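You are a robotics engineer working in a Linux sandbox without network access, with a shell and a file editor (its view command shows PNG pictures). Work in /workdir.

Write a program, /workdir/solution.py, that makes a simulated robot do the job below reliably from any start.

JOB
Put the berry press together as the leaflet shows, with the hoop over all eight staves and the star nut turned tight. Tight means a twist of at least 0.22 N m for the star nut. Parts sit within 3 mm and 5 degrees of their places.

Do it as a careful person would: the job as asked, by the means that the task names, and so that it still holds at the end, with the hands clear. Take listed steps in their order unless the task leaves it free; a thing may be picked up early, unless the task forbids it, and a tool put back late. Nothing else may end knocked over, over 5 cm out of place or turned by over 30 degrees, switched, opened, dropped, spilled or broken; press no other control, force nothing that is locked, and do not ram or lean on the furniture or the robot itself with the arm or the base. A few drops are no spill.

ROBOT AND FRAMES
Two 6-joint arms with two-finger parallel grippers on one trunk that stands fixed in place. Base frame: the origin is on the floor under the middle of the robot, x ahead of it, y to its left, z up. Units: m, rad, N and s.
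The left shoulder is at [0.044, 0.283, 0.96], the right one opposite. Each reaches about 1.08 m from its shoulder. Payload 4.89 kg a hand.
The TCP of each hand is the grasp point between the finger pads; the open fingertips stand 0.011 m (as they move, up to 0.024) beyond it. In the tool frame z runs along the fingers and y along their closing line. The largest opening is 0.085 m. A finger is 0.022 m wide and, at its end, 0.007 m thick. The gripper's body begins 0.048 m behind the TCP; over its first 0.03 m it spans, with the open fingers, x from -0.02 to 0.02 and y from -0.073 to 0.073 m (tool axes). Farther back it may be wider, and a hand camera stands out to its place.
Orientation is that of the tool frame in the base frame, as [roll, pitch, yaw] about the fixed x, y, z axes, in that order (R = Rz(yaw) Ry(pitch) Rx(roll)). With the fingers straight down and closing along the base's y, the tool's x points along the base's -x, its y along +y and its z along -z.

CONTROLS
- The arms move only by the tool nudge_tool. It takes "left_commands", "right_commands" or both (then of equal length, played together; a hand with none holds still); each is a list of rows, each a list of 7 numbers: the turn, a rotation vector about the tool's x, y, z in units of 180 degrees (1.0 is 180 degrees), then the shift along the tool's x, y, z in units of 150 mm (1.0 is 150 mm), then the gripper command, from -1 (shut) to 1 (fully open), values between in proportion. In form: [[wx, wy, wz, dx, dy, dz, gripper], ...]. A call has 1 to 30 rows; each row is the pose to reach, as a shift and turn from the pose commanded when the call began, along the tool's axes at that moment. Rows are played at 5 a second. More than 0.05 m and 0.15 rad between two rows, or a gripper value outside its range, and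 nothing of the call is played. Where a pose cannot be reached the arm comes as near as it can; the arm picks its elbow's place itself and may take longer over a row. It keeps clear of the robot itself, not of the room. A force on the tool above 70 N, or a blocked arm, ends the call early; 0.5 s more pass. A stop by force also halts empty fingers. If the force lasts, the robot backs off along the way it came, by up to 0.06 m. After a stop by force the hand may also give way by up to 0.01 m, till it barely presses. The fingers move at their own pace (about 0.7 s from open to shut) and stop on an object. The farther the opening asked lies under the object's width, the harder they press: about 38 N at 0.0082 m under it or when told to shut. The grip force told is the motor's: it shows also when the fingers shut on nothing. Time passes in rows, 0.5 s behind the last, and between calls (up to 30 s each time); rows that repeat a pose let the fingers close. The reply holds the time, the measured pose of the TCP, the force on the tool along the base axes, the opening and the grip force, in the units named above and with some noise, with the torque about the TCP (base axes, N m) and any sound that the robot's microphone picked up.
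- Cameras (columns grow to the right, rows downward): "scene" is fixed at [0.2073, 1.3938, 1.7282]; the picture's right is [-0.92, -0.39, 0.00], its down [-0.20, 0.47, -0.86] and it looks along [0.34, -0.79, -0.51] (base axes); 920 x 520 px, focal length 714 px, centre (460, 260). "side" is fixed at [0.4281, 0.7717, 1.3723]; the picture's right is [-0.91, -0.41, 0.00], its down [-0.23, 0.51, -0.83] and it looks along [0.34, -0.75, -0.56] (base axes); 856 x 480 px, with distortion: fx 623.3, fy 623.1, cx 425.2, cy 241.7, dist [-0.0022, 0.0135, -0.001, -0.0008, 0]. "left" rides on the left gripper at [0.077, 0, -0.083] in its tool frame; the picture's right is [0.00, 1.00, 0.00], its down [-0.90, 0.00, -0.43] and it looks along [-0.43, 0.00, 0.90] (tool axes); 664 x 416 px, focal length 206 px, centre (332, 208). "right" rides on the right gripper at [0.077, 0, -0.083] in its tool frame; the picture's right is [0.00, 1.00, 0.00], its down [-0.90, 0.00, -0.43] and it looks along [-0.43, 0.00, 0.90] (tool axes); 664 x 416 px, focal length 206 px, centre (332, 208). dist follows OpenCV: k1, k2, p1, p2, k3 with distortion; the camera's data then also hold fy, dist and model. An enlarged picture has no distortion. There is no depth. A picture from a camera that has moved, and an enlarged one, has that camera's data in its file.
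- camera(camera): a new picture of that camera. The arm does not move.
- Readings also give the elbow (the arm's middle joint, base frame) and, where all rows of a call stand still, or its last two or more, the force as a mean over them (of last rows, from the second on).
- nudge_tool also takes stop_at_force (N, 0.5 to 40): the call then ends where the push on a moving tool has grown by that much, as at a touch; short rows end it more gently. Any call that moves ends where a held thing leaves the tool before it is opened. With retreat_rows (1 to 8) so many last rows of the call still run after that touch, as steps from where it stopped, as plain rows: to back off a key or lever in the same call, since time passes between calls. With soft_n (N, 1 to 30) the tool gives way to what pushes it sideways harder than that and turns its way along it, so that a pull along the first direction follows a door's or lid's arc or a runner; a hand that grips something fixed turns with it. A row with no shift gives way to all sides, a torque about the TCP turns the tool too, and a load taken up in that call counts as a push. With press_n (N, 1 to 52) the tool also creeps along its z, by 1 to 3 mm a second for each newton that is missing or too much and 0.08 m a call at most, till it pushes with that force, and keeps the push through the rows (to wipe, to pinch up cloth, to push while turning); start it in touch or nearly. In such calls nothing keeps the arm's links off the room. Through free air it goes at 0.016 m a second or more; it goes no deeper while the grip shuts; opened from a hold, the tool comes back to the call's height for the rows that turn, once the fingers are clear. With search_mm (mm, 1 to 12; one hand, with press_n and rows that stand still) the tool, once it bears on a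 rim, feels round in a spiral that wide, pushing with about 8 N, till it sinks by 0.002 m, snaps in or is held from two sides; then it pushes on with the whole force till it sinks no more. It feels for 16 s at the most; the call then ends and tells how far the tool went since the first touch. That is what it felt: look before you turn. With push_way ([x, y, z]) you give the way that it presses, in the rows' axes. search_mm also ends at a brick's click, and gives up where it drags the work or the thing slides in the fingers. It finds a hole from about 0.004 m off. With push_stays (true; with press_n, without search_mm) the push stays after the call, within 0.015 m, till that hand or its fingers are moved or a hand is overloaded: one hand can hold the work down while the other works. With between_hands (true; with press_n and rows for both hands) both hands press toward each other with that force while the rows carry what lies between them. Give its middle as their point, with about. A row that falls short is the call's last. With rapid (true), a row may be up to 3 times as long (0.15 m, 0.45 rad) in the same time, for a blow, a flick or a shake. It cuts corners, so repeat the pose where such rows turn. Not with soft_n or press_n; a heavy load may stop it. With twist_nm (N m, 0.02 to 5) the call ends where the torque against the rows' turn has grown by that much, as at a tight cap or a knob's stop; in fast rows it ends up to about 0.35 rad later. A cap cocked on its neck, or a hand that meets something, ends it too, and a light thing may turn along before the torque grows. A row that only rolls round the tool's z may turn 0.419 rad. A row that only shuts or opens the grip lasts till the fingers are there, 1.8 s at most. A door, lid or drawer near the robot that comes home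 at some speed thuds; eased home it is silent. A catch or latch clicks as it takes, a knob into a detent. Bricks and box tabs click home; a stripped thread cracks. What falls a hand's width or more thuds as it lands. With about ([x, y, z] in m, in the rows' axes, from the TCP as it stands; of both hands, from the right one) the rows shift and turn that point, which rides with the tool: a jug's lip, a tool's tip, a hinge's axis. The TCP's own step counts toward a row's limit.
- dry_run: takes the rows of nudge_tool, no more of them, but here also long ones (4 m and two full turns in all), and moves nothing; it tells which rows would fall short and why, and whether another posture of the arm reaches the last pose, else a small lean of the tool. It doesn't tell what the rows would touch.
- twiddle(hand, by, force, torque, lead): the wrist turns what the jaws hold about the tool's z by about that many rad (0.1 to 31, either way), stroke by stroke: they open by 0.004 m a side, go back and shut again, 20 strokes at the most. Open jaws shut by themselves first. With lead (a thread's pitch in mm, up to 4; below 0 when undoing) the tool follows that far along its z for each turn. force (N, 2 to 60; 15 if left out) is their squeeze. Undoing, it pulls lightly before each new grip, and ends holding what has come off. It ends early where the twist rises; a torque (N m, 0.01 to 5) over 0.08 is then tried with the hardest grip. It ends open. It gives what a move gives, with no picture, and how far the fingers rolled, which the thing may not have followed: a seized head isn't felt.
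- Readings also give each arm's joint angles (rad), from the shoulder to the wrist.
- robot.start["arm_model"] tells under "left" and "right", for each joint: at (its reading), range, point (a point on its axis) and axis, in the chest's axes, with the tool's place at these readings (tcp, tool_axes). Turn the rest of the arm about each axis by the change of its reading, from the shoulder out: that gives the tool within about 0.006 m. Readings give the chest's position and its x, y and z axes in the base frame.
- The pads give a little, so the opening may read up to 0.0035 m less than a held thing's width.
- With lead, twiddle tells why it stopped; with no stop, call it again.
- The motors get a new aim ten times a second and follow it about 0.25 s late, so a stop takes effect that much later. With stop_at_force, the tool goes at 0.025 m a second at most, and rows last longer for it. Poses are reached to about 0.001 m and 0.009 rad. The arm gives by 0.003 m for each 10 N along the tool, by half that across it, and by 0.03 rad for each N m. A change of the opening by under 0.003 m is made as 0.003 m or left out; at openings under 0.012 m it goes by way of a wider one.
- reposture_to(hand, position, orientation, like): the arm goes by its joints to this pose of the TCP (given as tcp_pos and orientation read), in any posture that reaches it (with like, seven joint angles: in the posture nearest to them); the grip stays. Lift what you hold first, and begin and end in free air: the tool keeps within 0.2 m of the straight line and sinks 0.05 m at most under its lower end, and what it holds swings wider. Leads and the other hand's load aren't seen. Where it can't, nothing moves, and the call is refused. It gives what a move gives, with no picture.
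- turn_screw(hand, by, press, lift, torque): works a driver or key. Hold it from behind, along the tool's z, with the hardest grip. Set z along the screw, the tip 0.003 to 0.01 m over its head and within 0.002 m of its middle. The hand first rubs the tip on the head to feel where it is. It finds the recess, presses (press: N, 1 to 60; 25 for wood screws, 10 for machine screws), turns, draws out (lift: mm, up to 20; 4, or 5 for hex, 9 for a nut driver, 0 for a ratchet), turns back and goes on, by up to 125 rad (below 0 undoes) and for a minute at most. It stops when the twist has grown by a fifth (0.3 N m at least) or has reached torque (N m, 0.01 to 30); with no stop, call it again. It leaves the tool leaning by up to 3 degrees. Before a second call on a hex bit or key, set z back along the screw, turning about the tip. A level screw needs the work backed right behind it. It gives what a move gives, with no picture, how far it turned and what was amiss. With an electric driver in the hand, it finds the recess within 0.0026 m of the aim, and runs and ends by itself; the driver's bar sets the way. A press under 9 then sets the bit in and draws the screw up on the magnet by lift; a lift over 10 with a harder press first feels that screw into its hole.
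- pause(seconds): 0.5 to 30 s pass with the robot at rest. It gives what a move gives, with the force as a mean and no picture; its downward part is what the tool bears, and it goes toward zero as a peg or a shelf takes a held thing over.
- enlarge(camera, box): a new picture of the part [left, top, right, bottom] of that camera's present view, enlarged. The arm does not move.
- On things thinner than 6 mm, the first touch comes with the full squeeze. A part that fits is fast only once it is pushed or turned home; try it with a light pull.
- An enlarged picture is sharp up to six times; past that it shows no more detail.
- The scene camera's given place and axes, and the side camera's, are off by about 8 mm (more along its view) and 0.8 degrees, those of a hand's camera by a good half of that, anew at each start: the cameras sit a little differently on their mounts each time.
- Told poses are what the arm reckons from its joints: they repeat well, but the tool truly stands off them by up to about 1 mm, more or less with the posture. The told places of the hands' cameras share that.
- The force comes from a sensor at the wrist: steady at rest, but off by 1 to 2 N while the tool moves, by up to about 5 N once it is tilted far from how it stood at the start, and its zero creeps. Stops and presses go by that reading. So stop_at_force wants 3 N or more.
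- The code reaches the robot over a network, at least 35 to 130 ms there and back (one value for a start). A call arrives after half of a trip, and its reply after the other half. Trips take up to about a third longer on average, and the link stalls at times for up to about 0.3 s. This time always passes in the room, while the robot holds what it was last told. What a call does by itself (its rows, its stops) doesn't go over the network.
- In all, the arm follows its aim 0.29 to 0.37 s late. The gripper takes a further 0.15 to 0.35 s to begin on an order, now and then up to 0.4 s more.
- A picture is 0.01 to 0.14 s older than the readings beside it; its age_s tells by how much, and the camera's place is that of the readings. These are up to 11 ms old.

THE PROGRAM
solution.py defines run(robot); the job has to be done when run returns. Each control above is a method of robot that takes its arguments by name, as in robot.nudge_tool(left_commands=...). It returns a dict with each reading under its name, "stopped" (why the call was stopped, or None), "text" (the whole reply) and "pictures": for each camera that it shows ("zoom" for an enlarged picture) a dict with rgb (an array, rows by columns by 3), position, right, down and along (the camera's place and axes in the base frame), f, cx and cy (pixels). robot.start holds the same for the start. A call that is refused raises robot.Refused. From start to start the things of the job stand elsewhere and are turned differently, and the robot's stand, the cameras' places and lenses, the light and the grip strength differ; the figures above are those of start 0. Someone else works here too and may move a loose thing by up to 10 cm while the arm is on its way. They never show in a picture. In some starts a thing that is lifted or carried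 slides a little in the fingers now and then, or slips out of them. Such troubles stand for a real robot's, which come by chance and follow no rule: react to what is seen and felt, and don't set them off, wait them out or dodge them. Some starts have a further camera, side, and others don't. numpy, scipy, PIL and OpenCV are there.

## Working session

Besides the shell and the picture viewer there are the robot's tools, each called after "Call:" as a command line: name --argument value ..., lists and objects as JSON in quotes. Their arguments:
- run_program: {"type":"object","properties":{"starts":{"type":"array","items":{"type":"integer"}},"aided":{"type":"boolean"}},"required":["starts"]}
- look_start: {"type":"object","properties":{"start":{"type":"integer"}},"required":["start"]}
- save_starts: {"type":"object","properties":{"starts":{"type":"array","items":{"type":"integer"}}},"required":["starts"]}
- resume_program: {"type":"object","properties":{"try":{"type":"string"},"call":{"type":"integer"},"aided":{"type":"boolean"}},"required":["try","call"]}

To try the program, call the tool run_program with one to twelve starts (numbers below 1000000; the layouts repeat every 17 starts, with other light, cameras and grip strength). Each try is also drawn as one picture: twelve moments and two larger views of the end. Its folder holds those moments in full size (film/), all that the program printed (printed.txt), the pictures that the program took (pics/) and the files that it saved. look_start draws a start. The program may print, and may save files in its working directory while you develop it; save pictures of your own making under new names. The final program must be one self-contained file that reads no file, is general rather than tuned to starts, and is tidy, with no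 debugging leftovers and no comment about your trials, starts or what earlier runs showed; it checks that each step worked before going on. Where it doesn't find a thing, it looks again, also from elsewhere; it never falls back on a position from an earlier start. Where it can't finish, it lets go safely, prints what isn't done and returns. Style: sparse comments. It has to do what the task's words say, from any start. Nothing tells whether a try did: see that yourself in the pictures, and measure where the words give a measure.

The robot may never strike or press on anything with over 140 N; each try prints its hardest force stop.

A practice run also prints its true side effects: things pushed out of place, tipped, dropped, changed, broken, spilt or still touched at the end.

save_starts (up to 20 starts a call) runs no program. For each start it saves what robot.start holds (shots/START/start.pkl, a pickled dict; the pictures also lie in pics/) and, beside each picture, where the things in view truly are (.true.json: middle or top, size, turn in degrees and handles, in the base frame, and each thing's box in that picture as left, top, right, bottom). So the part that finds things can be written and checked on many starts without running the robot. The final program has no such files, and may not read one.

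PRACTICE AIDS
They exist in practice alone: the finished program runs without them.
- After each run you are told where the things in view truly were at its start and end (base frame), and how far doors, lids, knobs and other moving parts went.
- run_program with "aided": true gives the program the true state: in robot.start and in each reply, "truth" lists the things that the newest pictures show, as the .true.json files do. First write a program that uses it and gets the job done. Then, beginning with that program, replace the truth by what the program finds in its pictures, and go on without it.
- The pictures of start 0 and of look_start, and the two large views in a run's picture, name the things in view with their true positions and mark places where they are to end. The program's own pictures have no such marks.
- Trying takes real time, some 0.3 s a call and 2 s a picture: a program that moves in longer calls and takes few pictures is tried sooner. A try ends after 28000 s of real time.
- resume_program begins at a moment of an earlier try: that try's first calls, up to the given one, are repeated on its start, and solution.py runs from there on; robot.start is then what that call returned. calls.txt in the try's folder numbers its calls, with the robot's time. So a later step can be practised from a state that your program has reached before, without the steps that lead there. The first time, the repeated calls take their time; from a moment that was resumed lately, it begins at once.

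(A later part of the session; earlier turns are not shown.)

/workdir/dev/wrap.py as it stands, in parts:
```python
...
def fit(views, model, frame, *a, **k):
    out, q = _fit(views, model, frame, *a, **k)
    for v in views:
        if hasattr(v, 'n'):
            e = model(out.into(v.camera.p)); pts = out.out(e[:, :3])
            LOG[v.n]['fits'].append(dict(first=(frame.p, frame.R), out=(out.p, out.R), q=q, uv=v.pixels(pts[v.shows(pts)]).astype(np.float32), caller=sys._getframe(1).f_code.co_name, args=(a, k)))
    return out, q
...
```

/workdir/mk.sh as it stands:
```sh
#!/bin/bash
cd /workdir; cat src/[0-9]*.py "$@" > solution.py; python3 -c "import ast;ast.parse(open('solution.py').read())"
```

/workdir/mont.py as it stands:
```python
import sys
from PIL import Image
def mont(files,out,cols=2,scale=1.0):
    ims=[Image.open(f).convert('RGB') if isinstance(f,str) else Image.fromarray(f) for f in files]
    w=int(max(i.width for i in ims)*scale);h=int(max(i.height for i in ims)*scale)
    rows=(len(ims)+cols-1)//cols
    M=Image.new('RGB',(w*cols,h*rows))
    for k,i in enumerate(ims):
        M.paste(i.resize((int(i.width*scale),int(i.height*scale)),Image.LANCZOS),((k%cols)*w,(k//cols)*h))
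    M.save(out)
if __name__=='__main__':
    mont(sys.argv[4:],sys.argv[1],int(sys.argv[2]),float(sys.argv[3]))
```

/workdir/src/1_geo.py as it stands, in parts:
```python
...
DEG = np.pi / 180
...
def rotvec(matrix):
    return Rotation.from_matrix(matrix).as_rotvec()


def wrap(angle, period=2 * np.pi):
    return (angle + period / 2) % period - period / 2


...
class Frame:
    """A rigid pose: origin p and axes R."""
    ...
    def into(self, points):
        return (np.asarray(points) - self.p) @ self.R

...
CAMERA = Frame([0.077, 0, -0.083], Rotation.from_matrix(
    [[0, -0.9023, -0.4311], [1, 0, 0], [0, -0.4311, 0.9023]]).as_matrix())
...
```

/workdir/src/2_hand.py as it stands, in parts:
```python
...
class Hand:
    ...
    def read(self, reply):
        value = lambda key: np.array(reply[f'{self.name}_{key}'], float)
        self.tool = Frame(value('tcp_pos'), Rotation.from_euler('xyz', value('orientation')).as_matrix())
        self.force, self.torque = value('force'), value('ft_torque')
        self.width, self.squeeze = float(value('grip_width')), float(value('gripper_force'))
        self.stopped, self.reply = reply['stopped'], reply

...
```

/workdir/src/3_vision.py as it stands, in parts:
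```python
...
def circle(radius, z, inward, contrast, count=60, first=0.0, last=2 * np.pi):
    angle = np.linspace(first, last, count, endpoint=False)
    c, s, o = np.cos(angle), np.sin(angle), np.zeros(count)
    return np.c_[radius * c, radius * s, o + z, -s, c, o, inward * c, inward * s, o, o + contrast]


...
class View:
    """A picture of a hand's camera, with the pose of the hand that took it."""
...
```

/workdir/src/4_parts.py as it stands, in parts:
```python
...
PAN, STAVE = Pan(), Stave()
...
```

```bash
cd /workdir; cat > dev/off.py <<'E'
import glob, pickle, sys, numpy as np, cv2
sys.path.insert(0,'/workdir')
from mont import mont
exec(''.join(open(f).read() for f in sorted(glob.glob('/workdir/src/[0-9]*.py'))))
def f3(v,k=1e3): return np.round(np.asarray(v)*k,1).tolist()
class FH:
    def __init__(s,e): s.name=e['hand']; s.mount=Frame(*e['mount']); s.teal=e['teal']; s.held=None
def load(run):
    return pickle.load(open(f'/workdir/runs/{run}/log.pkl','rb'))
def rgb(e): return cv2.imdecode(np.frombuffer(e['jpg'],np.uint8),1)
def view(e,h=None):
    h=h or FH(e); h.tool=Frame(*e['tool']); h.width=e['width']
    return View(dict(rgb=rgb(e),f=e['f'],cx=e['cx'],cy=e['cy']),h)
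def dots(im,uv,col=(0,255,0)):
    for u,v in uv: cv2.circle(im,(int((u-.5)*16),int((v-.5)*16)),10,col,-1,cv2.LINE_AA,4)
    return im
def show(L,ns,out='/tmp/m.png',cols=3,scale=.8,which=-1,over=True):
    ims=[]
    for n in ns:
        e=L[n]; im=rgb(e).copy()
        if e['fits'] and over:
            for f in ([e['fits'][which]] if which is not None else e['fits']): dots(im,f['uv'])
        cv2.putText(im,f"{n} {e['caller']} {[round(f['q'],2) for f in e['fits']][-4:]}",(4,16),0,.55,(255,255,0),1,cv2.LINE_AA)
        ims.append(cv2.resize(im,(664,int(im.shape[0]*664/im.shape[1])),interpolation=cv2.INTER_AREA))
    mont(ims,out,cols,scale)
if __name__=='__main__':
    L=load(sys.argv[1]); ns=eval(sys.argv[2]); show(L,ns,cols=int(sys.argv[3]) if len(sys.argv)>3 else 3,scale=float(sys.argv[4]) if len(sys.argv)>4 else .8,over=len(sys.argv)<6)
E
python3 dev/off.py 008_start9 "[0,1,3,4,5,6,8,9,11]"
cat > /tmp/a.py <<'E'
exec(open('/workdir/dev/off.py').read().split("if __name__")[0])
import time
for run in ('008_start0','008_start2','008_start9'):
    L=load(run)
    for ns in ((4,5,6,7),(12,13,14,15)):
        h=FH(L[ns[0]]); h.mount=CAMERA
        V=[view(L[n],h) for n in ns]
        fr=Frame(*L[7]['fits'][-1]['out']) if ns[0]>4 else Frame(*L[2]['fits'][3]['out'])
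        t=time.time()
        fr,q=fit(V,lambda e:PAN.rim,fr,[.01]*3+[0,0,0],(12,6,3,1.5),calibrate=True)
        fr,q=fit(V,PAN.edges,fr,[.01]*3+[0,0,.05],(2,1.2,.7,.5),calibrate=True)
        print(run,h.name,f3(fr.p),round(fr.yaw/DEG,2),round(q,2),f3(CAMERA.into(h.mount.p)),f3(rotvec(CAMERA.R.T@h.mount.R)),round(time.time()-t,1),V[0].size)
        for v in V:
            f,q=fit([v],PAN.edges,fr,[.002]*3+[0,0,.02],(1.2,.7,.5)); print('    ',f3(f.p-fr.p),round((f.yaw-fr.yaw)/DEG,2),round(q,2),end='')
        print()
E
python3 /tmp/a.py
```

```text
008_start0 left [765.5, 50.2, 739.9] 0.17 0.96 [1.0, -2.4, 3.0] [-9.3, 2.8, -5.4] 0.2 [664 416]
     [-0.0, 0.0, 0.0] -0.06 0.98     [-0.0, 0.0, 0.3] 0.02 0.95     [0.1, 0.0, -0.1] 0.07 0.95     [0.0, -0.0, -0.1] 0.02 0.97
008_start0 right [766.1, 49.8, 739.5] 0.38 0.95 [-0.7, -2.3, -0.0] [-0.3, 6.7, -3.0] 0.2 [664 416]
     [-0.0, -0.0, -0.1] -0.06 0.99     [0.0, 0.0, 0.1] -0.01 0.97     [0.0, 0.0, -0.1] 0.01 0.97     [0.0, -0.0, 0.2] 0.1 0.87
008_start2 left [866.3, 1.4, 739.9] 0.3 0.96 [3.3, -3.5, -7.2] [-4.0, -1.8, -5.5] 0.2 [664 416]
     [0.0, 0.0, -0.1] -0.08 0.96     [-0.0, 0.1, 0.4] 0.04 0.97     [0.1, 0.0, -0.1] 0.06 0.96     [0.0, -0.0, -0.1] -0.0 0.96
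008_start2 right [866.3, -0.5, 740.4] -0.1 0.94 [0.2, -1.1, -2.1] [4.3, -6.2, -2.7] 0.2 [664 416]
     [0.1, 0.0, -0.2] 0.01 0.95     [-0.0, 0.0, 0.0] -0.02 0.95     [-0.1, -0.0, 0.2] 0.01 0.96     [-0.0, 0.0, -0.2] 0.02 0.91
008_start9 left [565.0, -50.6, 740.0] -0.24 0.97 [-1.4, 4.3, -2.0] [3.9, -0.0, 2.5] 0.1 [664 416]
     [0.0, 0.0, -0.0] -0.02 0.99     [-0.1, 0.0, 0.0] 0.04 0.97     [0.0, 0.0, 0.1] -0.01 0.96     [0.0, -0.0, -0.1] -0.0 0.96
008_start9 right [566.0, -50.4, 741.0] -0.14 0.91 [-2.7, -6.4, -2.8] [6.6, -1.8, 1.7] 0.1 [664 416]
     [-0.0, -0.1, -0.1] -0.03 0.96     [0.1, 0.1, 0.2] 0.02 0.96     [-0.0, -0.2, -0.0] -0.0 0.96     [-0.2, 0.2, 0.3] 0.07 0.88
```

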